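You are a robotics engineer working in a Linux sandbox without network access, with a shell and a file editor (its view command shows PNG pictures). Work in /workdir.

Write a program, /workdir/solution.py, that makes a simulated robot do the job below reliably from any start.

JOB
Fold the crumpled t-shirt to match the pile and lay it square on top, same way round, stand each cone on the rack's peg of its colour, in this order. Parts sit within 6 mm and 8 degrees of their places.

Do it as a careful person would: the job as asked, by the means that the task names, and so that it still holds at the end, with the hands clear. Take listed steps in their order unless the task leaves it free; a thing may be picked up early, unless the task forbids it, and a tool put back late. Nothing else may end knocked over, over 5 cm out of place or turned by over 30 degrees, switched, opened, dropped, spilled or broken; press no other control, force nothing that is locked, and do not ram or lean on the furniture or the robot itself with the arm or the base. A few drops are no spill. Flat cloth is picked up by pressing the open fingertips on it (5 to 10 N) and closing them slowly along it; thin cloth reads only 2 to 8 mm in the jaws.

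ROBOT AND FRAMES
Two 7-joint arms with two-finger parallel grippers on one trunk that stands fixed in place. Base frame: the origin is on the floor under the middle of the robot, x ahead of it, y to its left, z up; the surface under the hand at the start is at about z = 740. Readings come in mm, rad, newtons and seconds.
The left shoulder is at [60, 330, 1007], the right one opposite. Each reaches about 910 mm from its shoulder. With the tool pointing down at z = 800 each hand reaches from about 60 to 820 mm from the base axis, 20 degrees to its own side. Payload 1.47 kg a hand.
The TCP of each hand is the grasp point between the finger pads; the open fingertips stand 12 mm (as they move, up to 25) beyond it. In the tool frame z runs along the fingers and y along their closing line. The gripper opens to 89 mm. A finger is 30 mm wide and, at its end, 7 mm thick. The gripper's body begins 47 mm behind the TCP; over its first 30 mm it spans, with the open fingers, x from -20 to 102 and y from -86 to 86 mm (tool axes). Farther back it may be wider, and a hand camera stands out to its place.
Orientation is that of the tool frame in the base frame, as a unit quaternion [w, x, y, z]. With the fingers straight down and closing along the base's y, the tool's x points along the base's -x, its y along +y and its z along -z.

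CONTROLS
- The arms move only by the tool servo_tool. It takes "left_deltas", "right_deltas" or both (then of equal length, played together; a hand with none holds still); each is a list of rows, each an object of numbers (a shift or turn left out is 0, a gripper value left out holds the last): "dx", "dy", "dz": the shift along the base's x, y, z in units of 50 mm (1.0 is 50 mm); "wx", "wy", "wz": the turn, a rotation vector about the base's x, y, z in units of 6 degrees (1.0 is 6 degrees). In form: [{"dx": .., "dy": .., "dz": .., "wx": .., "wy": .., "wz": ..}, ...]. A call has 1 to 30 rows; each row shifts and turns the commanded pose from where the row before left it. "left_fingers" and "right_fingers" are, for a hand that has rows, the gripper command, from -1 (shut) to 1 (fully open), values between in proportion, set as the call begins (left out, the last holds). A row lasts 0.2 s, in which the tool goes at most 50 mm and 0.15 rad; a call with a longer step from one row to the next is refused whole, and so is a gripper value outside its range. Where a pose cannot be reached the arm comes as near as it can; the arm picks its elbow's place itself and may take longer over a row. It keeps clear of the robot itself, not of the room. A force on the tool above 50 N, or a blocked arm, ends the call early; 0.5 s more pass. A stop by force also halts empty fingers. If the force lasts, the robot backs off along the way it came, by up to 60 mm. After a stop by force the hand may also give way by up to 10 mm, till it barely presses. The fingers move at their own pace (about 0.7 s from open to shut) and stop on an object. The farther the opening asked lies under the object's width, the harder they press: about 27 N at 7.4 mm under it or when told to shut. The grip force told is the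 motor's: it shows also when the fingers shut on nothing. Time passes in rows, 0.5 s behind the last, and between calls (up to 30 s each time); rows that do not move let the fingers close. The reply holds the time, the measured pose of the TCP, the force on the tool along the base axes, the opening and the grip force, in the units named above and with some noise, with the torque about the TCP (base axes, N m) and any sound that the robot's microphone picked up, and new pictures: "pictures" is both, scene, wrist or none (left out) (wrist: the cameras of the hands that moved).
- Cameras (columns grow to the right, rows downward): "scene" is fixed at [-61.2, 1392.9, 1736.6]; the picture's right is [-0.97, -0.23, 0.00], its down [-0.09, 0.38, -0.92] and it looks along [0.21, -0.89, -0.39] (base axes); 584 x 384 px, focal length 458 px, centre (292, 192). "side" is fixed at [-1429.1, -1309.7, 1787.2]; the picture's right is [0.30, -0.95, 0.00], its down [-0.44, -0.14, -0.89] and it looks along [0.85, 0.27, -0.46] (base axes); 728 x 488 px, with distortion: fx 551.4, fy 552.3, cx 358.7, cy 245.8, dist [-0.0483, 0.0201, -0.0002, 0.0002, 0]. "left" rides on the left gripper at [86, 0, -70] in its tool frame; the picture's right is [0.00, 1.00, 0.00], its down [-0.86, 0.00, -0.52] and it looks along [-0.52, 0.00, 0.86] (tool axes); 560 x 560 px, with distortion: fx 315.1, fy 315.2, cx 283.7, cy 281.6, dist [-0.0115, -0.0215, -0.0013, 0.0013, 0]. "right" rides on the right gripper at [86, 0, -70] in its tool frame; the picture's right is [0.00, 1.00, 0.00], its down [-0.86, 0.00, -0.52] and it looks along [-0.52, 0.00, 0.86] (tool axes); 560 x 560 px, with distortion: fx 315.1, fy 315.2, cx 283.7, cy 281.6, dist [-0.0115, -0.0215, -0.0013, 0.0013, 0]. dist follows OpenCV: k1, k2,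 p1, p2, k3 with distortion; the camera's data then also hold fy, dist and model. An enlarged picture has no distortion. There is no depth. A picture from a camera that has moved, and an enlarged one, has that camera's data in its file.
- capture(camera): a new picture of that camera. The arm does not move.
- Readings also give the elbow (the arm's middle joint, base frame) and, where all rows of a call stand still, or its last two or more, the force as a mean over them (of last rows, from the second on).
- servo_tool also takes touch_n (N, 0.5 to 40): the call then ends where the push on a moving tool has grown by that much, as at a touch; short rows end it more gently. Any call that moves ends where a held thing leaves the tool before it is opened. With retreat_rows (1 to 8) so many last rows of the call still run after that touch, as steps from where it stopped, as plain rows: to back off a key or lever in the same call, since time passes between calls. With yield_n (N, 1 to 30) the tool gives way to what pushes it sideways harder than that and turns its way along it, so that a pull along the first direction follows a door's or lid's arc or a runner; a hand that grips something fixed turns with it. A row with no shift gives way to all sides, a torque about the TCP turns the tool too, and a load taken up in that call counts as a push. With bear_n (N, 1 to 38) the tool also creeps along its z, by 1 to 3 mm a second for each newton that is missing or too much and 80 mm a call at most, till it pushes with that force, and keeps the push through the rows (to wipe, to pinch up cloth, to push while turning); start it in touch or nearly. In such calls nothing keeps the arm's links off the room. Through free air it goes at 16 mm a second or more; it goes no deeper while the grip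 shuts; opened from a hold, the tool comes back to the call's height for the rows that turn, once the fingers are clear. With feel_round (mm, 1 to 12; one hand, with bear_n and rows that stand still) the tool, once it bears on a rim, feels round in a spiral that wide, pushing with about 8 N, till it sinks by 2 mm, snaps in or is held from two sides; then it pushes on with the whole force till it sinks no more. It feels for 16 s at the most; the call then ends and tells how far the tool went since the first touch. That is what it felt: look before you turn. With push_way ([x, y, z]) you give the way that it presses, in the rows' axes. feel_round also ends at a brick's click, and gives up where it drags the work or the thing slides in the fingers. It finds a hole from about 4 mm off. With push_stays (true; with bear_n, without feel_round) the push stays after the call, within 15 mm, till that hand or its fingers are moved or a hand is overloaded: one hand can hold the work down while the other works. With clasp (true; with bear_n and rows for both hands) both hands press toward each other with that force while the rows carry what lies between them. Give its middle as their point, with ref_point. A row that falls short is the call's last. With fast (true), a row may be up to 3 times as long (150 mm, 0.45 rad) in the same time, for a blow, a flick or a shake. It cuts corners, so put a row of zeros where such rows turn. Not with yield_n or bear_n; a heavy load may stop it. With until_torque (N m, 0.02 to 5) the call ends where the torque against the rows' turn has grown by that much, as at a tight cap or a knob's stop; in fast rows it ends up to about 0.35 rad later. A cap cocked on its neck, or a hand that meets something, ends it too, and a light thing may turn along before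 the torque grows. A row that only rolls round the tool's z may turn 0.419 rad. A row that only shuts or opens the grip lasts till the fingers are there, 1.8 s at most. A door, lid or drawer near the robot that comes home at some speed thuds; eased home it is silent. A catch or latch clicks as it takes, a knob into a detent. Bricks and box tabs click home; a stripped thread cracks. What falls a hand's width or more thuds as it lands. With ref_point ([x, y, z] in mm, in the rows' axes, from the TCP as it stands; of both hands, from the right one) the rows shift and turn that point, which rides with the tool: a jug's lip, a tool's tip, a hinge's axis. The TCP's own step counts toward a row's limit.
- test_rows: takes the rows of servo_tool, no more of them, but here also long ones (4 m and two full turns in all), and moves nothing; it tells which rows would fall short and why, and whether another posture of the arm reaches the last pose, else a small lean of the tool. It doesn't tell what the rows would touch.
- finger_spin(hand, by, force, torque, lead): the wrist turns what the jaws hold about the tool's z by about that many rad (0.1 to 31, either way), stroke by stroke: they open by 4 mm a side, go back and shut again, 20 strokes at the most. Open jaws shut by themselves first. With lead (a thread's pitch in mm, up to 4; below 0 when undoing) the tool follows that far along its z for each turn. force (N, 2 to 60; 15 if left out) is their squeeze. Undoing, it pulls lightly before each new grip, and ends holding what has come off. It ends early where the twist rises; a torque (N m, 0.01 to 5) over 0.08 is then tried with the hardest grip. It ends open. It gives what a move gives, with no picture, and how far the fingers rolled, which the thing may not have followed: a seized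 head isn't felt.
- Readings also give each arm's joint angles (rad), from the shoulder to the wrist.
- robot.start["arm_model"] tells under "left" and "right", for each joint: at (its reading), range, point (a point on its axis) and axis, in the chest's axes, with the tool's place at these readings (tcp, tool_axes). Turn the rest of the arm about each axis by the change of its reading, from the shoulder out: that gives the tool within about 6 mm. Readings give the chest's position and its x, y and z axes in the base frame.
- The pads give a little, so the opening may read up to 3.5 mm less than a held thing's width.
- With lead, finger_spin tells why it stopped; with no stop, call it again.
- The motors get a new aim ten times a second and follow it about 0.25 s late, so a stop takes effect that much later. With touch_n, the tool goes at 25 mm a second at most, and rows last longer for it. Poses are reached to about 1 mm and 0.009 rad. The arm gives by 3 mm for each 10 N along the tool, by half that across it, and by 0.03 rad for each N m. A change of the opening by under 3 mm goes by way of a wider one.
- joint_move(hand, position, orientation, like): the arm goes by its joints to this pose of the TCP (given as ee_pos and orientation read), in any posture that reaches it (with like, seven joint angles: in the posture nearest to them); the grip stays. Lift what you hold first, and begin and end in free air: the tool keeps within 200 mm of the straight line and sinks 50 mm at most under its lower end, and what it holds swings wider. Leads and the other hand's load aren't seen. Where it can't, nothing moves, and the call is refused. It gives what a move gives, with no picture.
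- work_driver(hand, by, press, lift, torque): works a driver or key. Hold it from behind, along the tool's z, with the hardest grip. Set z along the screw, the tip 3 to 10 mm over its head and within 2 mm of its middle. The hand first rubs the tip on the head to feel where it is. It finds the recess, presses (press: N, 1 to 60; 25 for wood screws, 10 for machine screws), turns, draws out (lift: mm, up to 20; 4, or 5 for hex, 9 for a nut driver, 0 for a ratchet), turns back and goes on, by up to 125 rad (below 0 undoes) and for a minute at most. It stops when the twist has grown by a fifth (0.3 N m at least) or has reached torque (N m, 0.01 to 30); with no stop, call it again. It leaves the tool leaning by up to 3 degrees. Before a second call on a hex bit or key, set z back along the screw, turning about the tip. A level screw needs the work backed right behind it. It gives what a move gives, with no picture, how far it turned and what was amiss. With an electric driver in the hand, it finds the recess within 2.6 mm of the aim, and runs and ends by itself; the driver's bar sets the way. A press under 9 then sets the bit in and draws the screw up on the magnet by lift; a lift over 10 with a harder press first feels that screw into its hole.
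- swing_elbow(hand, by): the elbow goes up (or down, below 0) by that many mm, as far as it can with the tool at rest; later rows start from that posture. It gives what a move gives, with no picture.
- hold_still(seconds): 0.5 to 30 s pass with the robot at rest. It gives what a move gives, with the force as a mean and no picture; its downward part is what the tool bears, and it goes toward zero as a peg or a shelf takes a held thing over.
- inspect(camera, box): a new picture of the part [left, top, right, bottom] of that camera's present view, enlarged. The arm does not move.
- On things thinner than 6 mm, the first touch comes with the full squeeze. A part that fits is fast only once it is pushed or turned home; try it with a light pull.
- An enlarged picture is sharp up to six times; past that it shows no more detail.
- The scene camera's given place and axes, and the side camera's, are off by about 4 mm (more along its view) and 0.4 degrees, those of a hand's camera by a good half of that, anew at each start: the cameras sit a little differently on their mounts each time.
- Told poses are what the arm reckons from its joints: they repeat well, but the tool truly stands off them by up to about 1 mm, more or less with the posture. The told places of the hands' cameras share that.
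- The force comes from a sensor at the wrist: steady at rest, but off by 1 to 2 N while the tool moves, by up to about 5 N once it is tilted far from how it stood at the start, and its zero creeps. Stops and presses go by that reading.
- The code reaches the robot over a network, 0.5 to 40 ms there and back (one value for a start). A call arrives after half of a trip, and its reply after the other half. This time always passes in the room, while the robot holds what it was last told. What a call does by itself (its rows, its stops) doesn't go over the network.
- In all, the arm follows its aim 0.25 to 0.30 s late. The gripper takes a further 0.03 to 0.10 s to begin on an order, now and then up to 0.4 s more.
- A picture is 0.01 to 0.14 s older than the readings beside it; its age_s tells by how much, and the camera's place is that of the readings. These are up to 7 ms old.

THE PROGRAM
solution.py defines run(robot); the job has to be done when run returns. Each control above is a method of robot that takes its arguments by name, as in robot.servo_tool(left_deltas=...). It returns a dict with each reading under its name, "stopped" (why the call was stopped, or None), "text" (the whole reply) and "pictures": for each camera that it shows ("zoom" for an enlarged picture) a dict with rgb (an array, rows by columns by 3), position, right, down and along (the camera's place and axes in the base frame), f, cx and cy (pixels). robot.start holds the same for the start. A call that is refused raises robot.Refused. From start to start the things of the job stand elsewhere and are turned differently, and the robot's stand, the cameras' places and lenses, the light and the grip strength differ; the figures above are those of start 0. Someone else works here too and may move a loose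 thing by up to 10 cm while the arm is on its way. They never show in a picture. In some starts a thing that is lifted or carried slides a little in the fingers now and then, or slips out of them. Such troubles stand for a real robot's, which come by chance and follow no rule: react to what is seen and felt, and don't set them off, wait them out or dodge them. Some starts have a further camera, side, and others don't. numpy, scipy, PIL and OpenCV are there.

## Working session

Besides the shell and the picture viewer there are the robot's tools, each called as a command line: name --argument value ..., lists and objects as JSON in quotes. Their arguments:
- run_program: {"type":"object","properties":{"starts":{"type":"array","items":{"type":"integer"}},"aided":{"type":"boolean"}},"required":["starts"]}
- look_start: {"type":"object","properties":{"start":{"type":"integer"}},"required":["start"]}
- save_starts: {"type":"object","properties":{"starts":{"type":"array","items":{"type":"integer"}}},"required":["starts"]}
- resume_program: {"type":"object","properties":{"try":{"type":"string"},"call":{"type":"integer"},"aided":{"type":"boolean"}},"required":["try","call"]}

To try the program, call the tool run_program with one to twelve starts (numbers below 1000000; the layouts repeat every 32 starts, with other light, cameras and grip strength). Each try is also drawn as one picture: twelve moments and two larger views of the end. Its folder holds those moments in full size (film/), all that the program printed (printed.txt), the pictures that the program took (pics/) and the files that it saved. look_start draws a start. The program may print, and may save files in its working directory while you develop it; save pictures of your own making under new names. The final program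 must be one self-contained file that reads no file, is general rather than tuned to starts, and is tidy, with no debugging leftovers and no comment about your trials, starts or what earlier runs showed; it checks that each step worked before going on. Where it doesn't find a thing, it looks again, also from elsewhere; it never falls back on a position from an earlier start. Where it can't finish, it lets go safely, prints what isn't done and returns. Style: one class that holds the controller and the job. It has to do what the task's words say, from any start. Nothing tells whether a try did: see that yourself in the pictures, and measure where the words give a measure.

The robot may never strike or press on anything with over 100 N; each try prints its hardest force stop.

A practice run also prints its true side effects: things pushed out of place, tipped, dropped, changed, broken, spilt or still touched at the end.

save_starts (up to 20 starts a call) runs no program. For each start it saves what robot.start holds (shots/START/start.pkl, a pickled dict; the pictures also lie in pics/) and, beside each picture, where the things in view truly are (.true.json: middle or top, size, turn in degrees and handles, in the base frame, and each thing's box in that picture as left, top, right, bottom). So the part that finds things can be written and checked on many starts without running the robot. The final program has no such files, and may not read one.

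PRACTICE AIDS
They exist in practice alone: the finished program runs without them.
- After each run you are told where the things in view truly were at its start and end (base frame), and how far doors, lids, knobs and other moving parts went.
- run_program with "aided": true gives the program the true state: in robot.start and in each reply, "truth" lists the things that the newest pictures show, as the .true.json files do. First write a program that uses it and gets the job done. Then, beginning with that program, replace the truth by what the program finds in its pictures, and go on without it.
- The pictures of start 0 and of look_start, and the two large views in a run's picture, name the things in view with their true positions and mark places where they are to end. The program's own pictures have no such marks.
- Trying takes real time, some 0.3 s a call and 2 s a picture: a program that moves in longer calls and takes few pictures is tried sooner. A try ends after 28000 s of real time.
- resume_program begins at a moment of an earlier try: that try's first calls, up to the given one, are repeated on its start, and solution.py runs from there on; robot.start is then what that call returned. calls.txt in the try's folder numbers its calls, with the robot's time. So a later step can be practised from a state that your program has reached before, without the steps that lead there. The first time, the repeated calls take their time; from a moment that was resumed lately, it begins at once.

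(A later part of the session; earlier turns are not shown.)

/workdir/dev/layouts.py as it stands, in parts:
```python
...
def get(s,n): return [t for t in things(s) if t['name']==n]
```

run_program --starts '[5,8,9,11,14,22,2,17,1,12,24,13]' --aided true

```text
start 5: the program ran to its end; ended at 246 s after 127 calls; force stops 0; side effects: none; picture: runs/014_start5/film.png
truly, at the start (base frame, mm): teal t-shirt middle [800.0, 443.0, 772.0], its own corners (two of the hem, then the upper outer ends) [[725.0, 469.0, 741.0], [795.0, 449.0, 741.0], [808.0, 333.0, 741.0], [778.0, 535.0, 741.0]], the middle of its top edge [869.0, 390.0, 745.0], 20% lying open; peg rack middle [648.0, -407.0, 768.0], turned -60.0 degrees; batch thread cone middle [333.0, -414.0, 785.0], turned -138.0 degrees; batch thread cone middle [376.0, -494.0, 786.0], turned 14.0 degrees; batch thread cone middle [492.0, -535.0, 782.0], turned 59.0 degrees; batch thread cone middle [427.0, -226.0, 782.0], turned -31.0 degrees; batch thread cone middle [478.0, -426.0, 788.0], turned -12.0 degrees; thread board middle [417.0, -375.0, 743.0], turned -90.0 degrees; folded teal t-shirt middle [481.0, 430.0, 798.0], turned -87.0 degrees; folded teal t-shirt middle [487.0, 426.0, 777.0], turned -86.0 degrees; folded teal t-shirt middle [485.0, 431.0, 756.0], turned -88.0 degrees; t-shirt board middle [485.0, 429.0, 743.0], turned -87.0 degrees
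truly, at the end (base frame, mm): teal t-shirt middle [486.0, 430.0, 826.0], its own corners (two of the hem, then the upper outer ends) [[540.0, 481.0, 812.0], [522.0, 440.0, 817.0], [552.0, 369.0, 809.0], [516.0, 527.0, 799.0]], the middle of its top edge [575.0, 419.0, 823.0], 25% lying open; peg rack middle [648.0, -407.0, 768.0], turned -60.0 degrees; batch thread cone middle [333.0, -414.0, 785.0], turned -138.0 degrees; batch thread cone middle [376.0, -494.0, 786.0], turned 14.0 degrees; batch thread cone middle [492.0, -535.0, 782.0], turned 59.0 degrees; batch thread cone middle [427.0, -226.0, 782.0], turned -31.0 degrees; batch thread cone middle [478.0, -426.0, 788.0], turned -12.0 degrees; folded teal t-shirt middle [480.0, 430.0, 798.0], turned -87.0 degrees; folded teal t-shirt middle [487.0, 426.0, 777.0], turned -86.0 degrees; folded teal t-shirt middle [485.0, 431.0, 756.0], turned -88.0 degrees; t-shirt board middle [485.0, 429.0, 743.0], turned -87.0 degrees; elastic spindle middle [487.0, -740.0, 768.0], turned -90.0 degrees; thread board middle [417.0, -375.0, 743.0], turned -90.0 degrees

start 8: the program ran to its end; ended at 61 s after 30 calls; force stops 0; side effects: none; picture: runs/014_start8/film.png
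truly, at the start (base frame, mm): teal t-shirt middle [753.0, 407.0, 772.0], its own corners (two of the hem, then the upper outer ends) [[674.0, 396.0, 741.0], [746.0, 410.0, 741.0], [810.0, 312.0, 741.0], [693.0, 479.0, 741.0]], the middle of its top edge [838.0, 391.0, 745.0], 21% lying open; peg rack middle [670.0, -506.0, 768.0], turned -32.0 degrees; batch thread cone middle [465.0, -563.0, 782.0], turned 157.0 degrees; batch thread cone middle [392.0, -324.0, 788.0], turned -170.0 degrees; batch thread cone middle [438.0, -638.0, 782.0], turned 70.0 degrees; batch thread cone middle [527.0, -347.0, 782.0], turned -80.0 degrees; batch thread cone middle [369.0, -388.0, 788.0], turned 83.0 degrees; thread board middle [417.0, -425.0, 743.0], turned -90.0 degrees; folded teal t-shirt middle [457.0, 350.0, 798.0], turned -92.0 degrees; folded teal t-shirt middle [460.0, 342.0, 777.0], turned -91.0 degrees; folded teal t-shirt middle [461.0, 350.0, 756.0], turned -94.0 degrees; t-shirt board middle [461.0, 349.0, 743.0], turned -92.0 degrees
truly, at the end (base frame, mm): teal t-shirt middle [651.0, 4.0, 748.0], its own corners (two of the hem, then the upper outer ends) [[435.0, 113.0, 742.0], [523.0, -59.0, 742.0], [743.0, -177.0, 761.0], [724.0, 253.0, 741.0]], the middle of its top edge [651.0, 24.0, 742.0], 60% lying open; peg rack middle [670.0, -506.0, 768.0], turned -32.0 degrees; batch thread cone middle [465.0, -563.0, 782.0], turned 157.0 degrees; batch thread cone middle [392.0, -324.0, 788.0], turned -170.0 degrees; batch thread cone middle [438.0, -638.0, 782.0], turned 70.0 degrees; batch thread cone middle [527.0, -347.0, 782.0], turned -80.0 degrees; batch thread cone middle [369.0, -388.0, 788.0], turned 83.0 degrees; thread board middle [417.0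, -425.0, 743.0], turned -90.0 degrees; elastic spindle middle [487.0, -790.0, 768.0], turned -90.0 degrees
truly, parts that move: mailer front wall turns from 90 (shut) to 0 (open) degrees: 0 at the start, 0 to 0 on the way, 0 at the end; mailer right front ear turns from 90 (shut) to 0 (open) degrees: -0 at the start, -0 to -0 on the way, -0 at the end
no hem

start 9: the program ran to its end; ended at 249 s after 128 calls; force stops 0; side effects: none; picture: runs/014_start9/film.png
truly, at the start (base frame, mm): teal t-shirt middle [648.0, 185.0, 772.0], its own corners (two of the hem, then the upper outer ends) [[569.0, 180.0, 741.0], [641.0, 188.0, 741.0], [697.0, 86.0, 741.0], [594.0, 262.0, 741.0]], the middle of its top edge [732.0, 161.0, 745.0], 20% lying open; peg rack middle [543.0, -518.0, 768.0], turned -130.0 degrees; batch thread cone middle [300.0, -502.0, 785.0], turned 106.0 degrees; batch thread cone middle [387.0, -506.0, 786.0], turned 4.0 degrees; batch thread cone middle [436.0, -683.0, 782.0], turned -24.0 degrees; batch thread cone middle [470.0, -840.0, 782.0], turned 116.0 degrees; batch thread cone middle [218.0, -605.0, 782.0], turned 12.0 degrees; folded teal t-shirt middle [369.0, 164.0, 798.0], turned -85.0 degrees; folded teal t-shirt middle [376.0, 162.0, 777.0], turned -84.0 degrees; folded teal t-shirt middle [374.0, 165.0, 756.0], turned -86.0 degrees; t-shirt board middle [374.0, 163.0, 743.0], turned -85.0 degrees; thread board middle [317.0, -625.0, 743.0], turned -90.0 degrees
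truly, at the end (base frame, mm): teal t-shirt middle [365.0, 161.0, 826.0], its own corners (two of the hem, then the upper outer ends) [[478.0, 228.0, 814.0], [426.0, 176.0, 843.0], [359.0, 201.0, 831.0], [380.0, 177.0, 834.0]], the middle of its top edge [452.0, 129.0, 810.0], 25% lying open; peg rack middle [543.0, -518.0, 768.0], turned -130.0 degrees; batch thread cone middle [300.0, -502.0, 785.0], turned 106.0 degrees; batch thread cone middle [387.0, -506.0, 786.0], turned 4.0 degrees; batch thread cone middle [436.0, -683.0, 782.0], turned -24.0 degrees; batch thread cone middle [470.0, -840.0, 782.0], turned 116.0 degrees; batch thread cone middle [218.0, -605.0, 782.0], turned 12.0 degrees; folded teal t-shirt middle [369.0, 162.0, 798.0], turned -85.0 degrees; folded teal t-shirt middle [376.0, 161.0, 777.0], turned -84.0 degrees; folded teal t-shirt middle [374.0, 165.0, 756.0], turned -86.0 degrees; t-shirt board middle [374.0, 163.0, 743.0], turned -85.0 degrees; thread board middle [317.0, -625.0, 743.0], turned -90.0 degrees

start 11: the program ran to its end; ended at 52 s after 30 calls; force stops 0; side effects: none; picture: runs/014_start11/film.png
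truly, at the start (base frame, mm): teal t-shirt middle [663.0, 536.0, 772.0], its own corners (two of the hem, then the upper outer ends) [[592.0, 500.0, 741.0], [655.0, 537.0, 741.0], [747.0, 465.0, 741.0], [582.0, 585.0, 741.0]], the middle of its top edge [749.0, 548.0, 745.0], 20% lying open; peg rack middle [527.0, -266.0, 768.0], turned -71.0 degrees; batch thread cone middle [343.0, -164.0, 782.0], turned -12.0 degrees; batch thread cone middle [306.0, -300.0, 788.0], turned 66.0 degrees; batch thread cone middle [264.0, -227.0, 788.0], turned -23.0 degrees; batch thread cone middle [516.0, -479.0, 782.0], turned -173.0 degrees; batch thread cone middle [442.0, -450.0, 782.0], turned 100.0 degrees; thread board middle [317.0, -325.0, 743.0], turned -90.0 degrees; folded teal t-shirt middle [350.0, 471.0, 798.0], turned -93.0 degrees; folded teal t-shirt middle [354.0, 463.0, 777.0], turned -92.0 degrees; folded teal t-shirt middle [355.0, 471.0, 756.0], turned -94.0 degrees; t-shirt board middle [355.0, 470.0, 743.0], turned -93.0 degrees
truly, at the end (base frame, mm): teal t-shirt middle [573.0, 127.0, 749.0], its own corners (two of the hem, then the upper outer ends) [[351.0, 223.0, 744.0], [441.0, 8.0, 742.0], [650.0, -83.0, 767.0], [622.0, 376.0, 741.0]], the middle of its top edge [579.0, 138.0, 742.0], 60% lying open; peg rack middle [527.0, -266.0, 768.0], turned -71.0 degrees; batch thread cone middle [343.0, -164.0, 782.0], turned -12.0 degrees; batch thread cone middle [306.0, -300.0, 788.0], turned 66.0 degrees; batch thread cone middle [264.0, -227.0, 788.0], turned -23.0 degrees; batch thread cone middle [516.0, -479.0, 782.0], turned -173.0 degrees; batch thread cone middle [442.0, -450.0, 782.0], turned 100.0 degrees; elastic spindle middle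 [387.0, -690.0, 768.0], turned -90.0 degrees; hemmed pair of shorts middle [582.0, -625.0, 771.0], its own corners (two of the hem, then the upper outer ends) [[567.0, -607.0, 741.0], [569.0, -689.0, 741.0], [633.0, -685.0, 743.0], [634.0, -564.0, 742.0]], the middle of its top edge [644.0, -623.0, 741.0], 16% lying open
no hem

start 14: the program ran to its end; ended at 222 s after 111 calls; force stops 0; side effects: none; picture: runs/014_start14/film.png
truly, at the start (base frame, mm): teal t-shirt middle [713.0, 476.0, 772.0], its own corners (two of the hem, then the upper outer ends) [[636.0, 495.0, 741.0], [708.0, 482.0, 741.0], [732.0, 367.0, 741.0], [684.0, 566.0, 741.0]], the middle of its top edge [787.0, 430.0, 745.0], 20% lying open; peg rack middle [603.0, -389.0, 768.0], turned 113.0 degrees; batch thread cone middle [303.0, -245.0, 786.0], turned -120.0 degrees; batch thread cone middle [295.0, -506.0, 782.0], turned 18.0 degrees; batch thread cone middle [305.0, -402.0, 786.0], turned -86.0 degrees; batch thread cone middle [410.0, -534.0, 782.0], turned -93.0 degrees; batch thread cone middle [451.0, -408.0, 788.0], turned 170.0 degrees; thread board middle [380.0, -351.0, 743.0], turned -81.0 degrees; folded teal t-shirt middle [420.0, 408.0, 798.0], turned -80.0 degrees; folded teal t-shirt middle [427.0, 407.0, 777.0], turned -79.0 degrees; folded teal t-shirt middle [425.0, 409.0, 756.0], turned -82.0 degrees; t-shirt board middle [425.0, 407.0, 743.0], turned -80.0 degrees
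truly, at the end (base frame, mm): teal t-shirt middle [423.0, 404.0, 826.0], its own corners (two of the hem, then the upper outer ends) [[473.0, 527.0, 800.0], [489.0, 391.0, 810.0], [533.0, 332.0, 772.0], [407.0, 446.0, 816.0]], the middle of its top edge [484.0, 405.0, 810.0], 28% lying open; peg rack middle [603.0, -389.0, 768.0], turned 113.0 degrees; batch thread cone middle [303.0, -245.0, 786.0], turned -120.0 degrees; batch thread cone middle [295.0, -506.0, 782.0], turned 18.0 degrees; batch thread cone middle [305.0, -402.0, 786.0], turned -86.0 degrees; batch thread cone middle [410.0, -534.0, 782.0], turned -93.0 degrees; batch thread cone middle [451.0, -408.0, 788.0], turned 170.0 degrees; folded teal t-shirt middle [420.0, 408.0, 798.0], turned -80.0 degrees; folded teal t-shirt middle [426.0, 407.0, 777.0], turned -79.0 degrees; folded teal t-shirt middle [424.0, 409.0, 756.0], turned -82.0 degrees; t-shirt board middle [425.0, 407.0, 743.0], turned -80.0 degrees; elastic spindle middle [437.0, -740.0, 768.0], turned -90.0 degrees
truly, parts that move: mailer right inner wall turns from 90 (shut) to 0 (open) degrees: 0 at the start, 0 to 0 on the way, 0 at the end

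start 22: the program ran to its end; ended at 59 s after 29 calls; force stops 0; side effects: none; picture: runs/014_start22/film.png
truly, at the start (base frame, mm): teal t-shirt middle [745.0, 364.0, 772.0], its own corners (two of the hem, then the upper outer ends) [[666.0, 368.0, 741.0], [738.0, 369.0, 741.0], [784.0, 261.0, 741.0], [698.0, 446.0, 741.0]], the middle of its top edge [826.0, 333.0, 745.0], 20% lying open; peg rack middle [616.0, -372.0, 768.0], turned -124.0 degrees; batch thread cone middle [372.0, -322.0, 782.0], turned 53.0 degrees; batch thread cone middle [365.0, -469.0, 788.0], turned -110.0 degrees; batch thread cone middle [349.0, -401.0, 788.0], turned 60.0 degrees; batch thread cone middle [273.0, -538.0, 782.0], turned -80.0 degrees; batch thread cone middle [487.0, -660.0, 782.0], turned -104.0 degrees; thread board middle [367.0, -475.0, 743.0], turned -90.0 degrees; folded teal t-shirt middle [417.0, 324.0, 798.0], turned -104.0 degrees; folded teal t-shirt middle [418.0, 311.0, 777.0], turned -103.0 degrees
truly, at the end (base frame, mm): teal t-shirt middle [594.0, -7.0, 747.0], its own corners (two of the hem, then the upper outer ends) [[375.0, 114.0, 743.0], [453.0, -63.0, 742.0], [687.0, -207.0, 768.0], [688.0, 237.0, 742.0]], the middle of its top edge [595.0, 10.0, 742.0], 63% lying open; peg rack middle [616.0, -372.0, 768.0], turned -124.0 degrees; batch thread cone middle [372.0, -322.0, 782.0], turned 53.0 degrees; batch thread cone middle [365.0, -469.0, 788.0], turned -110.0 degrees; batch thread cone middle [349.0, -401.0, 788.0], turned 60.0 degrees; batch thread cone middle [273.0, -538.0, 782.0], turned -80.0 degrees; batch thread cone middle [487.0, -660.0, 782.0], turned -104.0 degrees; folded teal t-shirt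 middle [417.0, 324.0, 798.0], turned -104.0 degrees
no hem

start 2: the program ran to its end; ended at 264 s after 130 calls; force stops 0; side effects: none; picture: runs/014_start2/film.png
truly, at the start (base frame, mm): teal t-shirt middle [720.0, 318.0, 772.0], its own corners (two of the hem, then the upper outer ends) [[642.0, 335.0, 741.0], [715.0, 324.0, 741.0], [742.0, 210.0, 741.0], [687.0, 407.0, 741.0]], the middle of its top edge [795.0, 275.0, 745.0], 21% lying open; peg rack middle [626.0, -434.0, 768.0], turned 99.0 degrees; batch thread cone middle [393.0, -318.0, 782.0], turned 147.0 degrees; batch thread cone middle [270.0, -353.0, 782.0], turned -171.0 degrees; batch thread cone middle [404.0, -633.0, 782.0], turned 167.0 degrees; batch thread cone middle [473.0, -441.0, 782.0], turned -50.0 degrees; batch thread cone middle [493.0, -349.0, 782.0], turned -179.0 degrees; folded teal t-shirt middle [428.0, 299.0, 798.0], turned -93.0 degrees; folded teal t-shirt middle [431.0, 290.0, 777.0], turned -92.0 degrees; folded teal t-shirt middle [432.0, 299.0, 756.0], turned -94.0 degrees; thread board middle [367.0, -475.0, 743.0], turned -90.0 degrees; t-shirt board middle [432.0, 297.0, 743.0], turned -93.0 degrees
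truly, at the end (base frame, mm): teal t-shirt middle [439.0, 303.0, 831.0], its own corners (two of the hem, then the upper outer ends) [[504.0, 300.0, 836.0], [483.0, 218.0, 814.0], [459.0, 284.0, 832.0], [444.0, 332.0, 842.0]], the middle of its top edge [541.0, 279.0, 847.0], 24% lying open; peg rack middle [626.0, -434.0, 768.0], turned 99.0 degrees; batch thread cone middle [394.0, -319.0, 782.0], turned 144.0 degrees; batch thread cone middle [270.0, -353.0, 782.0], turned -171.0 degrees; batch thread cone middle [404.0, -633.0, 782.0], turned 167.0 degrees; batch thread cone middle [473.0, -441.0, 782.0], turned -50.0 degrees; batch thread cone middle [493.0, -349.0, 782.0], turned -179.0 degrees; folded teal t-shirt middle [432.0, 290.0, 777.0], turned -92.0 degrees; folded teal t-shirt middle [429.0, 303.0, 798.0], turned -93.0 degrees; folded teal t-shirt middle [433.0, 295.0, 756.0], turned -94.0 degrees; t-shirt board middle [432.0, 291.0, 743.0], turned -92.0 degrees; thread board middle [367.0, -475.0, 743.0], turned -90.0 degrees; mailer front wall middle [559.0, -100.0, 501.0], turned to 0.0 degrees (shut 90.0, open 0.0); elastic spindle middle [437.0, -840.0, 768.0], turned -90.0 degrees
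truly, parts that move: mailer front wall turns from 90 (shut) to 0 (open) degrees: 0 at the start, 0 to 0 on the way, 0 at the end; mailer right front ear turns from 90 (shut) to 0 (open) degrees: -0 at the start, -0 to -0 on the way, -0 at the end

start 17: the program ran to its end; ended at 53 s after 31 calls; force stops 0; side effects: none; picture: runs/014_start17/film.png
truly, at the start (base frame, mm): teal t-shirt middle [790.0, 410.0, 772.0], its own corners (two of the hem, then the upper outer ends) [[714.0, 432.0, 741.0], [785.0, 416.0, 741.0], [803.0, 301.0, 741.0], [764.0, 501.0, 741.0]], the middle of its top edge [861.0, 361.0, 745.0], 20% lying open; peg rack middle [676.0, -446.0, 768.0], turned 102.0 degrees; batch thread cone middle [345.0, -484.0, 782.0], turned -6.0 degrees; batch thread cone middle [429.0, -502.0, 788.0], turned -69.0 degrees; batch thread cone middle [547.0, -492.0, 782.0], turned -54.0 degrees; batch thread cone middle [396.0, -268.0, 756.0], turned 175.0 degrees; batch thread cone middle [412.0, -598.0, 782.0], turned -69.0 degrees; thread board middle [433.0, -438.0, 743.0], turned -94.0 degrees; folded teal t-shirt middle [453.0, 357.0, 798.0], turned -90.0 degrees; folded teal t-shirt middle [459.0, 351.0, 777.0], turned -89.0 degrees; folded teal t-shirt middle [457.0, 357.0, 756.0], turned -92.0 degrees; t-shirt board middle [457.0, 356.0, 743.0], turned -90.0 degrees
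truly, at the end (base frame, mm): teal t-shirt middle [623.0, 25.0, 748.0], its own corners (two of the hem, then the upper outer ends) [[414.0, 154.0, 742.0], [491.0, -97.0, 741.0], [702.0, -189.0, 755.0], [702.0, 267.0, 749.0]], the middle of its top edge [621.0, 32.0, 742.0], 66% lying open; peg rack middle [676.0, -446.0, 768.0], turned 102.0 degrees; batch thread cone middle [345.0, -484.0, 782.0], turned -6.0 degrees; batch thread cone middle [429.0, -502.0, 788.0], turned -69.0 degrees; batch thread cone middle [547.0, -492.0, 782.0], turned -54.0 degrees; batch thread cone middle [396.0, -268.0, 756.0], turned 175.0 degrees; batch thread cone middle [412.0, -598.0, 782.0], turned -69.0 degrees; thread board middle [433.0, -438.0, 743.0], turned -94.0 degrees; elastic spindle middle [487.0, -790.0, 768.0], turned -90.0 degrees
truly, parts that move: mailer front wall turns from 90 (shut) to 0 (open) degrees: 0 at the start, 0 to 0 on the way, 0 at the end; mailer right front ear turns from 90 (shut) to 0 (open) degrees: -0 at the start, -0 to -0 on the way, -0 at the end
no hem

start 1: the program ran to its end; ended at 249 s after 126 calls; force stops 0; side effects: none; picture: runs/014_start1/film.png
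truly, at the start (base frame, mm): teal t-shirt middle [686.0, 506.0, 772.0], its own corners (two of the hem, then the upper outer ends) [[607.0, 517.0, 741.0], [680.0, 511.0, 741.0], [715.0, 399.0, 741.0], [647.0, 592.0, 741.0]], the middle of its top edge [763.0, 467.0, 745.0], 21% lying open; peg rack middle [551.0, -276.0, 768.0], turned -137.0 degrees; batch thread cone middle [236.0, -291.0, 786.0], turned 62.0 degrees; batch thread cone middle [270.0, -145.0, 782.0], turned -52.0 degrees; batch thread cone middle [311.0, -154.0, 756.0], turned 4.0 degrees; batch thread cone middle [364.0, -531.0, 782.0], turned 146.0 degrees; batch thread cone middle [279.0, -499.0, 755.0], turned 179.0 degrees; thread board middle [317.0, -325.0, 743.0], turned -90.0 degrees; folded teal t-shirt middle [360.0, 468.0, 798.0], turned -85.0 degrees; folded teal t-shirt middle [366.0, 467.0, 777.0], turned -84.0 degrees; folded teal t-shirt middle [364.0, 469.0, 756.0], turned -86.0 degrees; t-shirt board middle [364.0, 468.0, 743.0], turned -85.0 degrees
truly, at the end (base frame, mm): teal t-shirt middle [353.0, 478.0, 822.0], its own corners (two of the hem, then the upper outer ends) [[493.0, 483.0, 784.0], [478.0, 532.0, 809.0], [290.0, 461.0, 819.0], [297.0, 437.0, 833.0]], the middle of its top edge [331.0, 436.0, 835.0], 28% lying open; peg rack middle [551.0, -276.0, 768.0], turned -137.0 degrees; batch thread cone middle [236.0, -291.0, 786.0], turned 62.0 degrees; batch thread cone middle [270.0, -145.0, 782.0], turned -52.0 degrees; batch thread cone middle [311.0, -154.0, 756.0], turned 4.0 degrees; batch thread cone middle [364.0, -531.0, 782.0], turned 146.0 degrees; batch thread cone middle [279.0, -499.0, 755.0], turned 179.0 degrees; folded teal t-shirt middle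 [366.0, 467.0, 777.0], turned -84.0 degrees; folded teal t-shirt middle [359.0, 472.0, 798.0], turned -85.0 degrees; folded teal t-shirt middle [364.0, 470.0, 756.0], turned -86.0 degrees; t-shirt board middle [364.0, 468.0, 743.0], turned -85.0 degrees; elastic spindle middle [387.0, -690.0, 768.0], turned -90.0 degrees; hemmed pair of shorts middle [582.0, -625.0, 771.0], its own corners (two of the hem, then the upper outer ends) [[567.0, -607.0, 741.0], [569.0, -689.0, 741.0], [633.0, -685.0, 743.0], [634.0, -564.0, 742.0]], the middle of its top edge [644.0, -623.0, 741.0], 16% lying open

start 12: the program ran to its end; ended at 51 s after 30 calls; force stops 0; side effects: none; picture: runs/014_start12/film.png
truly, at the start (base frame, mm): teal t-shirt middle [725.0, 581.0, 772.0], its own corners (two of the hem, then the upper outer ends) [[651.0, 554.0, 741.0], [718.0, 582.0, 741.0], [800.0, 500.0, 741.0], [651.0, 639.0, 741.0]], the middle of its top edge [812.0, 583.0, 745.0], 21% lying open; peg rack middle [589.0, -339.0, 768.0], turned -1.0 degrees; batch thread cone middle [261.0, -397.0, 782.0], turned -94.0 degrees; batch thread cone middle [323.0, -418.0, 782.0], turned 9.0 degrees; batch thread cone middle [489.0, -499.0, 782.0], turned 84.0 degrees; batch thread cone middle [406.0, -198.0, 788.0], turned -136.0 degrees; batch thread cone middle [578.0, -116.0, 782.0], turned -26.0 degrees; thread board middle [367.0, -275.0, 743.0], turned -90.0 degrees; folded teal t-shirt middle [430.0, 485.0, 798.0], turned -94.0 degrees; folded teal t-shirt middle [433.0, 476.0, 777.0], turned -93.0 degrees
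truly, at the end (base frame, mm): teal t-shirt middle [594.0, 135.0, 748.0], its own corners (two of the hem, then the upper outer ends) [[383.0, 251.0, 743.0], [465.0, 71.0, 743.0], [685.0, -51.0, 769.0], [656.0, 374.0, 741.0]], the middle of its top edge [587.0, 142.0, 742.0], 59% lying open; peg rack middle [589.0, -339.0, 768.0], turned -1.0 degrees; batch thread cone middle [261.0, -397.0, 782.0], turned -94.0 degrees; batch thread cone middle [323.0, -418.0, 782.0], turned 9.0 degrees; batch thread cone middle [489.0, -499.0, 782.0], turned 84.0 degrees; batch thread cone middle [406.0, -198.0, 788.0], turned -136.0 degrees; batch thread cone middle [578.0, -116.0, 782.0], turned -26.0 degrees; elastic spindle middle [437.0, -640.0, 768.0], turned -90.0 degrees; stock thread cone middle [320.0, -1030.0, 1205.0], turned 90.0 degrees; stock thread cone middle [205.0, -1030.0, 1205.0], turned -170.0 degrees
no hem

start 24: the program ran to its end; ended at 226 s after 112 calls; force stops 0; side effects: none; picture: runs/014_start24/film.png
truly, at the start (base frame, mm): teal t-shirt middle [825.0, 309.0, 772.0], its own corners (two of the hem, then the upper outer ends) [[749.0, 333.0, 741.0], [820.0, 315.0, 741.0], [836.0, 199.0, 741.0], [801.0, 400.0, 741.0]], the middle of its top edge [895.0, 258.0, 745.0], 21% lying open; peg rack middle [721.0, -456.0, 768.0], turned -33.0 degrees; batch thread cone middle [366.0, -528.0, 782.0], turned -22.0 degrees; batch thread cone middle [490.0, -534.0, 788.0], turned 26.0 degrees; batch thread cone middle [511.0, -440.0, 788.0], turned -46.0 degrees; batch thread cone middle [589.0, -719.0, 782.0], turned 75.0 degrees; batch thread cone middle [446.0, -362.0, 782.0], turned 117.0 degrees; folded teal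 t-shirt middle [494.0, 258.0, 798.0], turned -89.0 degrees; folded teal t-shirt middle [500.0, 253.0, 777.0], turned -87.0 degrees; folded teal t-shirt middle [499.0, 258.0, 756.0], turned -90.0 degrees; t-shirt board middle [498.0, 256.0, 743.0], turned -89.0 degrees; thread board middle [467.0, -525.0, 743.0], turned -90.0 degrees; elastic spindle middle [537.0, -890.0, 768.0], turned -90.0 degrees
truly, at the end (base frame, mm): teal t-shirt middle [512.0, 273.0, 824.0], its own corners (two of the hem, then the upper outer ends) [[622.0, 296.0, 793.0], [607.0, 253.0, 817.0], [516.0, 255.0, 829.0], [591.0, 306.0, 809.0]], the middle of its top edge [608.0, 241.0, 829.0], 27% lying open; peg rack middle [721.0, -456.0, 768.0], turned -33.0 degrees; batch thread cone middle [366.0, -528.0, 782.0], turned -22.0 degrees; batch thread cone middle [490.0, -534.0, 788.0], turned 26.0 degrees; batch thread cone middle [511.0, -440.0, 788.0], turned -46.0 degrees; batch thread cone middle [589.0, -719.0, 782.0], turned 75.0 degrees; batch thread cone middle [446.0, -362.0, 782.0], turned 117.0 degrees; folded teal t-shirt middle [494.0, 258.0, 798.0], turned -89.0 degrees; folded teal t-shirt middle [500.0, 253.0, 777.0], turned -87.0 degrees; folded teal t-shirt middle [498.0, 258.0, 756.0], turned -90.0 degrees; t-shirt board middle [498.0, 256.0, 743.0], turned -89.0 degrees; thread board middle [467.0, -525.0, 743.0], turned -90.0 degrees

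start 13: the program ran to its end; ended at 261 s after 126 calls; force stops 0; side effects: none; picture: runs/014_start13/film.png
truly, at the start (base frame, mm): teal t-shirt middle [691.0, 151.0, 772.0], its own corners (two of the hem, then the upper outer ends) [[613.0, 135.0, 741.0], [684.0, 153.0, 741.0], [753.0, 60.0, 741.0], [626.0, 219.0, 741.0]], the middle of its top edge [777.0, 139.0, 745.0], 21% lying open; peg rack middle [598.0, -675.0, 768.0], turned 176.0 degrees; batch thread cone middle [448.0, -535.0, 786.0], turned 112.0 degrees; batch thread cone middle [370.0, -838.0, 782.0], turned -174.0 degrees; batch thread cone middle [349.0, -487.0, 756.0], turned 7.0 degrees; batch thread cone middle [565.0, -524.0, 782.0], turned 112.0 degrees; batch thread cone middle [522.0, -853.0, 782.0], turned 33.0 degrees; folded teal t-shirt middle [417.0, 111.0, 798.0], turned -83.0 degrees; folded teal t-shirt middle [424.0, 110.0, 777.0], turned -82.0 degrees; folded teal t-shirt middle [422.0, 112.0, 756.0], turned -84.0 degrees; t-shirt board middle [422.0, 110.0, 743.0], turned -83.0 degrees; thread board middle [382.0, -656.0, 743.0], turned -90.0 degrees
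truly, at the end (base frame, mm): teal t-shirt middle [424.0, 134.0, 823.0], its own corners (two of the hem, then the upper outer ends) [[540.0, 172.0, 812.0], [496.0, 129.0, 825.0], [450.0, 115.0, 849.0], [501.0, 210.0, 777.0]], the middle of its top edge [520.0, 108.0, 845.0], 27% lying open; peg rack middle [598.0, -675.0, 768.0], turned 176.0 degrees; batch thread cone middle [448.0, -535.0, 786.0], turned 113.0 degrees; batch thread cone middle [370.0, -838.0, 782.0], turned -174.0 degrees; batch thread cone middle [349.0, -487.0, 756.0], turned 7.0 degrees; batch thread cone middle [565.0, -524.0, 782.0], turned 112.0 degrees; batch thread cone middle [522.0, -853.0, 782.0], turned 33.0 degrees; folded teal t-shirt middle [424.0, 110.0, 777.0], turned -82.0 degrees; folded teal t-shirt middle [417.0, 117.0, 798.0], turned -83.0 degrees; folded teal t-shirt middle [422.0, 112.0, 756.0], turned -84.0 degrees; t-shirt board middle [422.0, 110.0, 743.0], turned -83.0 degrees; thread board middle [382.0, -656.0, 743.0], turned -90.0 degrees; mailer front wall middle [559.0, -300.0, 501.0], turned to 0.0 degrees (shut 90.0, open 0.0)
truly, parts that move: mailer front wall turns from 90 (shut) to 0 (open) degrees: 0 at the start, 0 to 0 on the way, 0 at the end; mailer right front ear turns from 90 (shut) to 0 (open) degrees: -0 at the start, -0 to -0 on the way, -0 at the end; mailer right outer wall turns from 90 (shut) to 0 (open) degrees: 0 at the start, 0 to 0 on the way, 0 at the end; mailer right inner wall turns from 90 (shut) to 0 (open) degrees: 0 at the start, 0 to 0 on the way, 0 at the end
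```

```bash
cd /workdir && python3 dev/grid.py 014 220 b_drag c_lay1 d_lay2 d_spread e_half f_sides g_pack h_pile i_side; python3 -c "
from PIL import Image; print(Image.open('dev/v.jpg').size)"
```

```text
(2640, 1980, 3)
(1980, 2640)
```

View /workdir/dev/v.jpg

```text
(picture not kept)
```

```bash
cd /workdir && python3 - <<'E'
import cv2, numpy as np
rows=[]
for n in ['f_sides','g_pack','h_pile','i_side']:
    row=[]
    for s in [2,5,9,13,24]:
        im=cv2.imread(f'runs/014_start{s}/{n}.png')
        row.append(cv2.resize(im,(380,380)))
    rows.append(np.hstack(row))
cv2.imwrite('dev/v.jpg',np.vstack(rows),[1,90])
E
ls runs/014_start24 runs/014_start24/pics | head -60; tail -30 runs/014_start24/log.txt | cut -c1-220
```

```text
runs/014_start24:
b_drag.png
c_lay1.png
calls.txt
d_lay2.png
e_half.png
f_sides.png
film
film.png
g_pack.png
h_pile.png
i_side.png
log.txt
pics
printed.txt
solution.py

runs/014_start24/pics:
000_left.json
000_left.png
000_right.json
000_right.png
000_scene.json
000_scene.png
000_side.json
000_side.png
001_left.json
001_left.png
001_right.json
001_right.png
004_left.json
004_left.png
006_left.json
006_left.png
020_right.json
020_right.png
040_right.json
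040_right.png
060_right.json
060_right.png
082_right.json
082_right.png
106_right.json
106_right.png
120_right.json
120_right.png
128_scene.json
128_scene.png
135_left.json
135_left.png
139_left.json
139_left.png
#85 se8 t166 | L 421,-11,993 y270 l-0,-14 w16.5 F-0,-0,-0 J0.0,-0.0,0.7 | R 424,-164,994 y-270 l0,15 w88.8 F-0,0,0 J0.4,-0.3,-0.1  
#86 se6 t167 | L 425,-16,774 y270 l0,-15 w29.7 F-0,-0,1 J0.2,0.4,0.5 | R 424,-156,773 y-270 l-0,14 w29.7 F-0,-0,1 J0.4,0.1,-0.0  
#87 se2 t168 | L 426,-17,772 y270 l1,-14 w29.7 F-0,1,5 J0.2,0.4,0.5 | R 425,-155,771 y-270 l0,14 w30.0 F-0,-2,6 J0.4,0.2,-0.0  
#88 se1 t174 | L 427,-18,772 y270 l0,-15 w2.7 F1,-0,5 J0.2,0.4,0.5 | R 426,-154,771 y-270 l0,14 w3.6 F1,-0,6 J0.4,0.2,-0.0  
#89 se3 t175 | L 425,-17,783 y270 l0,-15 w2.7 F0,-0,-0 J0.2,0.4,0.5 | R 424,-154,782 y-270 l-0,14 w3.6 F-0,0,0 J0.4,0.1,-0.0  
#90 se16 t179 | L 810,-4,788 y270 l23,-25 w3.3 F-0,-2,0 J0.2,1.3,0.4 | R 812,-169,787 y-270 l14,18 w3.6 F-1,1,1 J0.2,1.1,-0.1  
#91 se1 t180 | L 810,-3,788 y270 l23,-25 w15.9 F0,-0,-0 J0.2,1.3,0.4 | R 812,-169,788 y-270 l14,17 w16.5 F-1,-0,1 J0.2,1.1,-0.1  
#92 se7 t182 | L 830,-3,956 y270 l31,-28 w15.9 F-0,-0,-0 J0.2,1.0,0.4 | R 832,-169,956 y-270 l22,19 w16.5 F-1,0,0 J0.2,0.9,-0.1  
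#93 se10 t185 | L 300,620,1100 y215 l0,-0 w15.9 F-0,-0,-0 J-1.0,-0.3,0.1  
#94 se5 t187 | L 301,620,1100 y214 l-0,0 w15.9 F-0,-0,0 J-1.0,-0.3,0.1 | R 639,-114,1189 y-180 l15,0 w88.8 F-0,0,0 J0.4,0.4,0.0  
#95 ca0 t187  
== g_pack {'centre': [742.0, -92.0, 756.0], 'lies_open': 0.27, 'top_z': 785.0}
#96 se7 t190 | R 300,-619,1101 y-214 l-0,-0 w88.8 F0,0,0 J-0.1,-0.4,-0.6  
#97 se9 t194 | L 663,-90,994 y90 l6,-18 w15.9 F-0,-0,-0 J0.2,0.9,0.7 | R 299,-619,1100 y-215 l-0,-0 w88.8 F-0,0,0 J-0.1,-0.4,-0.6  
#98 se6 t195 | L 665,-100,784 y90 l0,-14 w44.1 F0,-0,1 J0.3,1.2,0.6  
#99 se2 t196 | L 664,-100,776 y90 l0,-14 w44.1 F-0,0,0 J0.3,1.2,0.6  
#100 se1 t203 | L 663,-102,775 y90 l0,-14 w4.8 F0,-0,2 J0.3,1.2,0.6  
#101 se3 t204 | L 663,-102,789 y90 l0,-14 w4.5 F0,-0,-0 J0.3,1.2,0.6  
#102 se27 t210 | L 631,262,1059 y92 l-0,-0 w4.5 F-0,-0,-0 J-0.4,0.4,0.6  
#103 se14 t213 | L 404,255,843 y92 l0,-0 w4.8 F1,-0,2 J-0.5,-0.2,0.7  
#104 se2 t214 | L 404,255,842 y92 l-0,-0 w4.8 F1,-0,3 J-0.5,-0.2,0.7  
#105 se1 t215 | L 403,255,841 y92 l-0,-0 w43.5 F-1,-0,0 J-0.5,-0.2,0.7  
#106 se1 t216 | L 404,255,841 y92 l0,-0 w43.5 F-1,-0,0 J-0.5,-0.2,0.7  
#107 se7 t218 | L 403,255,1011 y92 l0,-0 w44.1 F-0,-0,-0 J-0.4,-0.5,0.5  
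#108 se5 t220 | L 432,257,1190 y180 l16,0 w88.8 F-0,-0,0 J-0.8,-0.7,0.6  
#109 ca0 t220  
== h_pile {'centre': [512.0, 273.0, 824.0], 'lies_open': 0.27, 'top_z': 859.0}
#110 se6 t222 | L 496,7,883 y90 l-0,26 w88.8 F-0,-0,0 J-1.7,-0.8,2.2  
#111 jo0 t226 | L 496,8,882 y90 l0,26 w88.8 F-0,-0,0 J0.8,0.6,-0.1  
#112 ca0 t226  
```

View /workdir/dev/v.jpg

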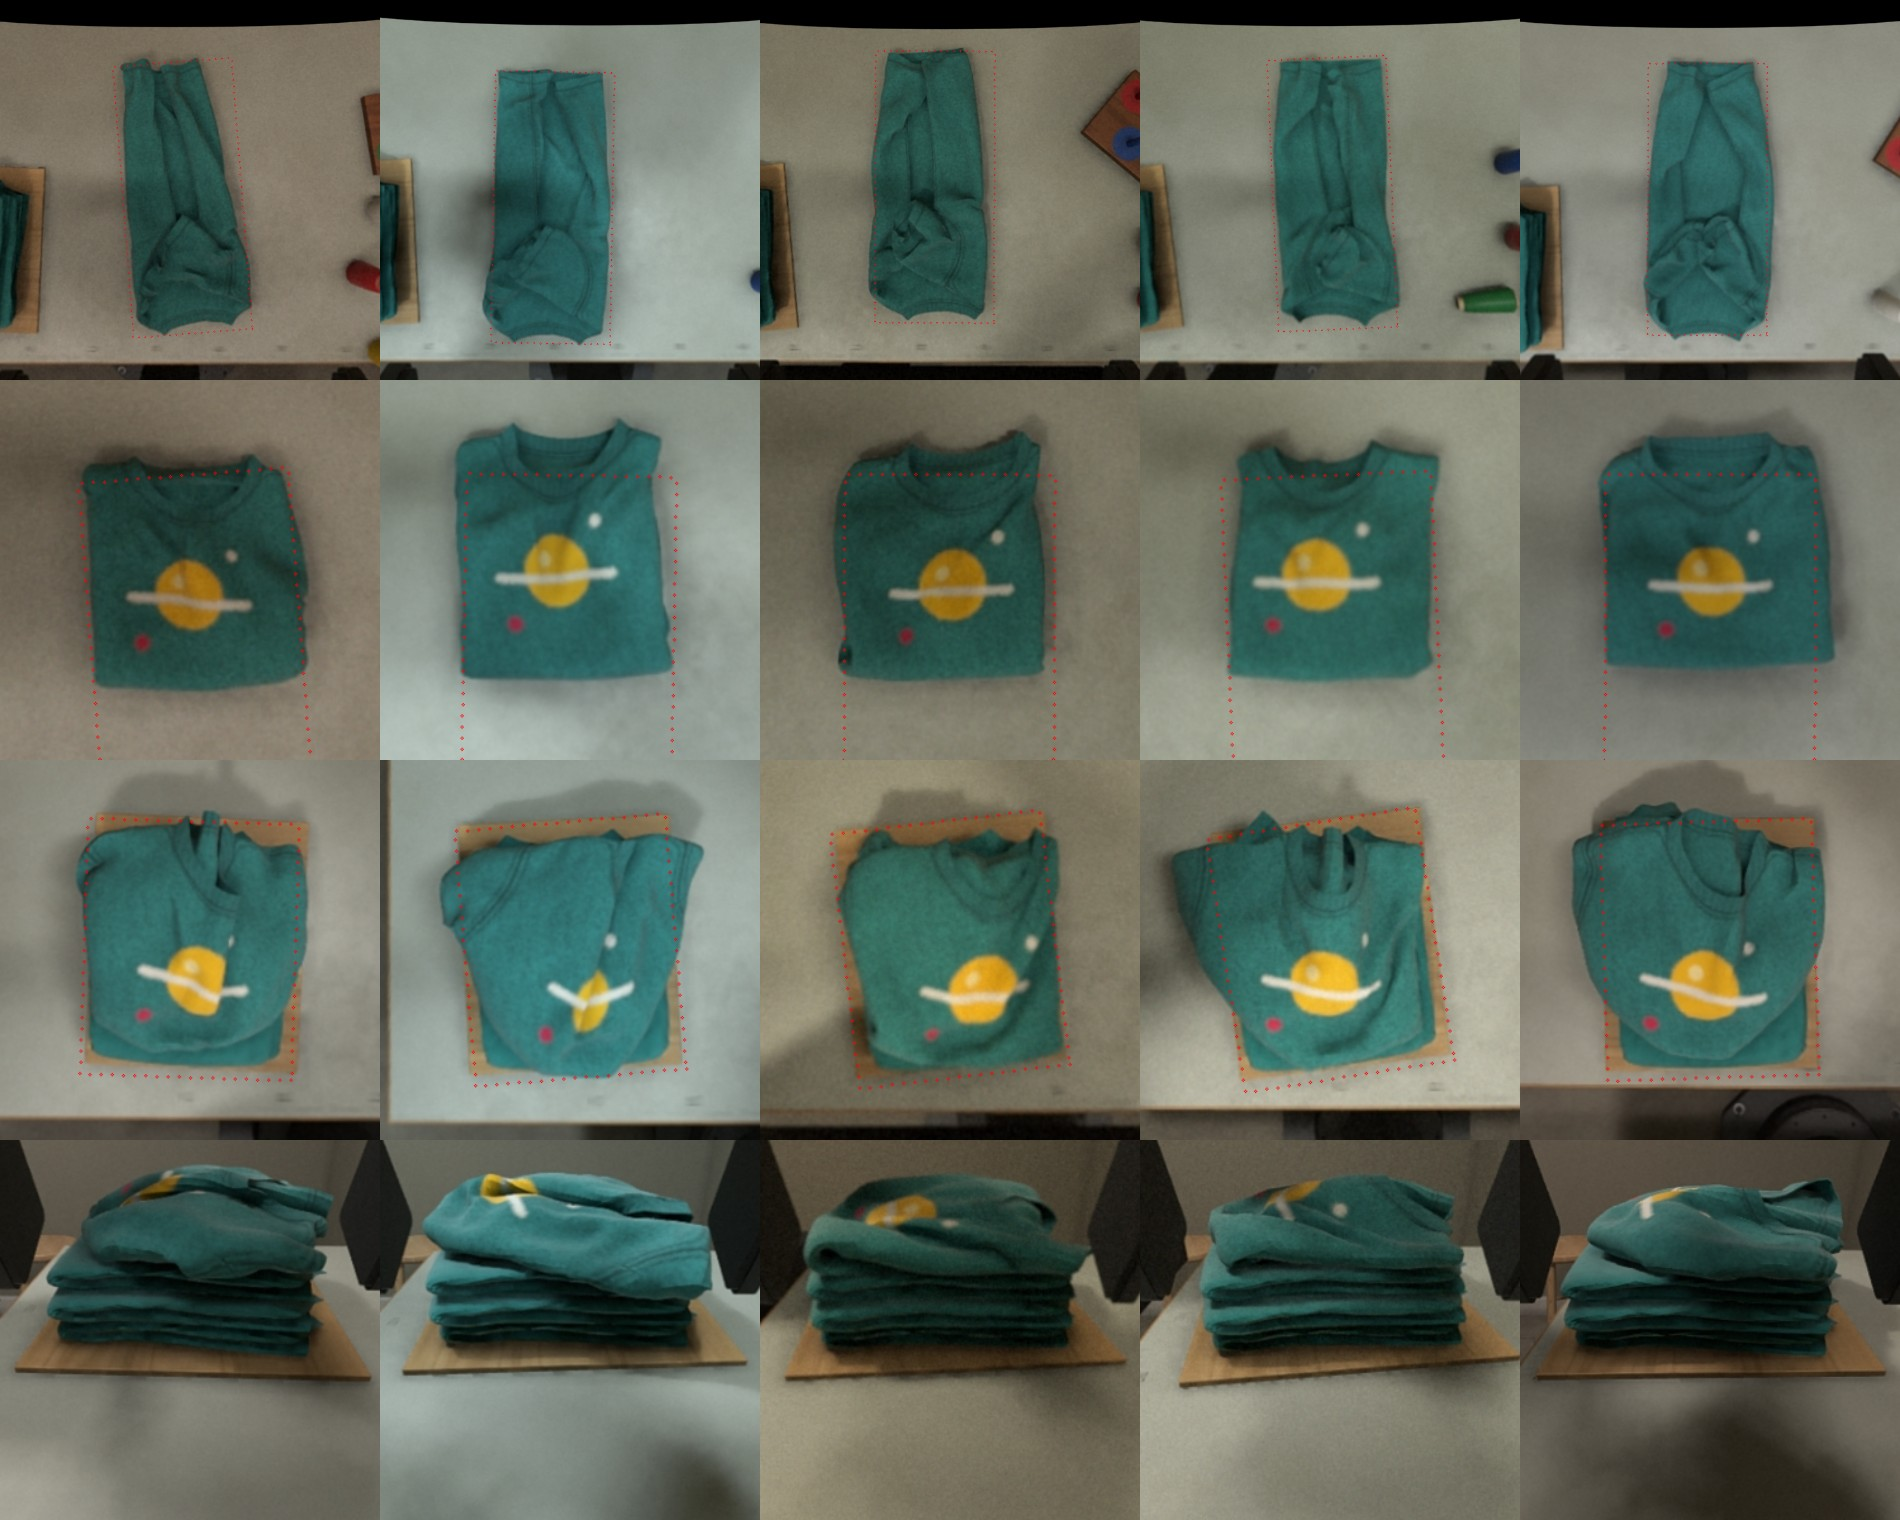

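```bash
cd /workdir && cat dev/layouts.py | head -30; grep -h "== g_pack\|== f_sides\|== h_pile" runs/014_start{2,5,9,13,24}/log.txt; python3 - <<'E'
import sys; sys.path.insert(0,'dev')
import numpy as np, math
from layouts import get
rows=[]
for s in range(32):
    try:
        t=get(s,'folded teal t-shirt')
    except Exception as e:
        print(s,e); continue
    if isinstance(t,list): t=max(t,key=lambda u:u['centre'][2])
    c=np.array(t['centre'][:2]); a=math.radians(t['yaw']+90)
    u=np.array([math.cos(a),math.sin(a)]); v=np.array([-u[1],u[0]])
    S=np.array([60,-330,1007])
    d=lambda p,z: np.linalg.norm(np.r_[p,z]-S)
    rows.append((d(c+u*90-v*75,822),s,c,t['yaw']+90,d(c-u*95-v*75,822),d(c-v*75,822),d(c+u*90-v*75,1010)))
for r in sorted(rows,key=lambda r:r[0]): print(r[1],r[2],round(r[3]),'far %.0f near %.0f mid %.0f farhigh %.0f'%(r[0],r[4],r[5],r[6]))
E
```

```text
import json,glob,numpy as np
def things(s):
    th={}
    for f in glob.glob(f'/workdir/shots/{s}/pics/*.true.json'):
        for t in json.load(open(f))['things']: th[(t['name'],tuple(t['centre']))]=t
    return list(th.values())
def get(s,n): return [t for t in things(s) if t['name']==n]
== f_sides {'centre': [505.0, -37.0, 751.0], 'lies_open': 0.45, 'top_z': 776.0}
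== g_pack {'centre': [630.0, -31.0, 757.0], 'lies_open': 0.26, 'top_z': 787.0}
== h_pile {'centre': [439.0, 303.0, 831.0], 'lies_open': 0.24, 'top_z': 865.0}
== f_sides {'centre': [537.0, 107.0, 749.0], 'lies_open': 0.5, 'top_z': 779.0}
== g_pack {'centre': [676.0, 107.0, 757.0], 'lies_open': 0.27, 'top_z': 786.0}
== h_pile {'centre': [486.0, 430.0, 826.0], 'lies_open': 0.25, 'top_z': 860.0}
== f_sides {'centre': [469.0, -160.0, 750.0], 'lies_open': 0.45, 'top_z': 781.0}
== g_pack {'centre': [603.0, -163.0, 756.0], 'lies_open': 0.24, 'top_z': 791.0}
== h_pile {'centre': [365.0, 161.0, 826.0], 'lies_open': 0.25, 'top_z': 854.0}
== f_sides {'centre': [507.0, -252.0, 750.0], 'lies_open': 0.48, 'top_z': 788.0}
== g_pack {'centre': [648.0, -246.0, 757.0], 'lies_open': 0.25, 'top_z': 785.0}
== h_pile {'centre': [424.0, 134.0, 823.0], 'lies_open': 0.27, 'top_z': 861.0}
== f_sides {'centre': [598.0, -89.0, 748.0], 'lies_open': 0.53, 'top_z': 777.0}
== g_pack {'centre': [742.0, -92.0, 756.0], 'lies_open': 0.27, 'top_z': 785.0}
== h_pile {'centre': [512.0, 273.0, 824.0], 'lies_open': 0.27, 'top_z': 859.0}Traceback (most recent call last):
  File "<stdin>", line 10, in <module>
ValueError: max() iterable argument is empty
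```

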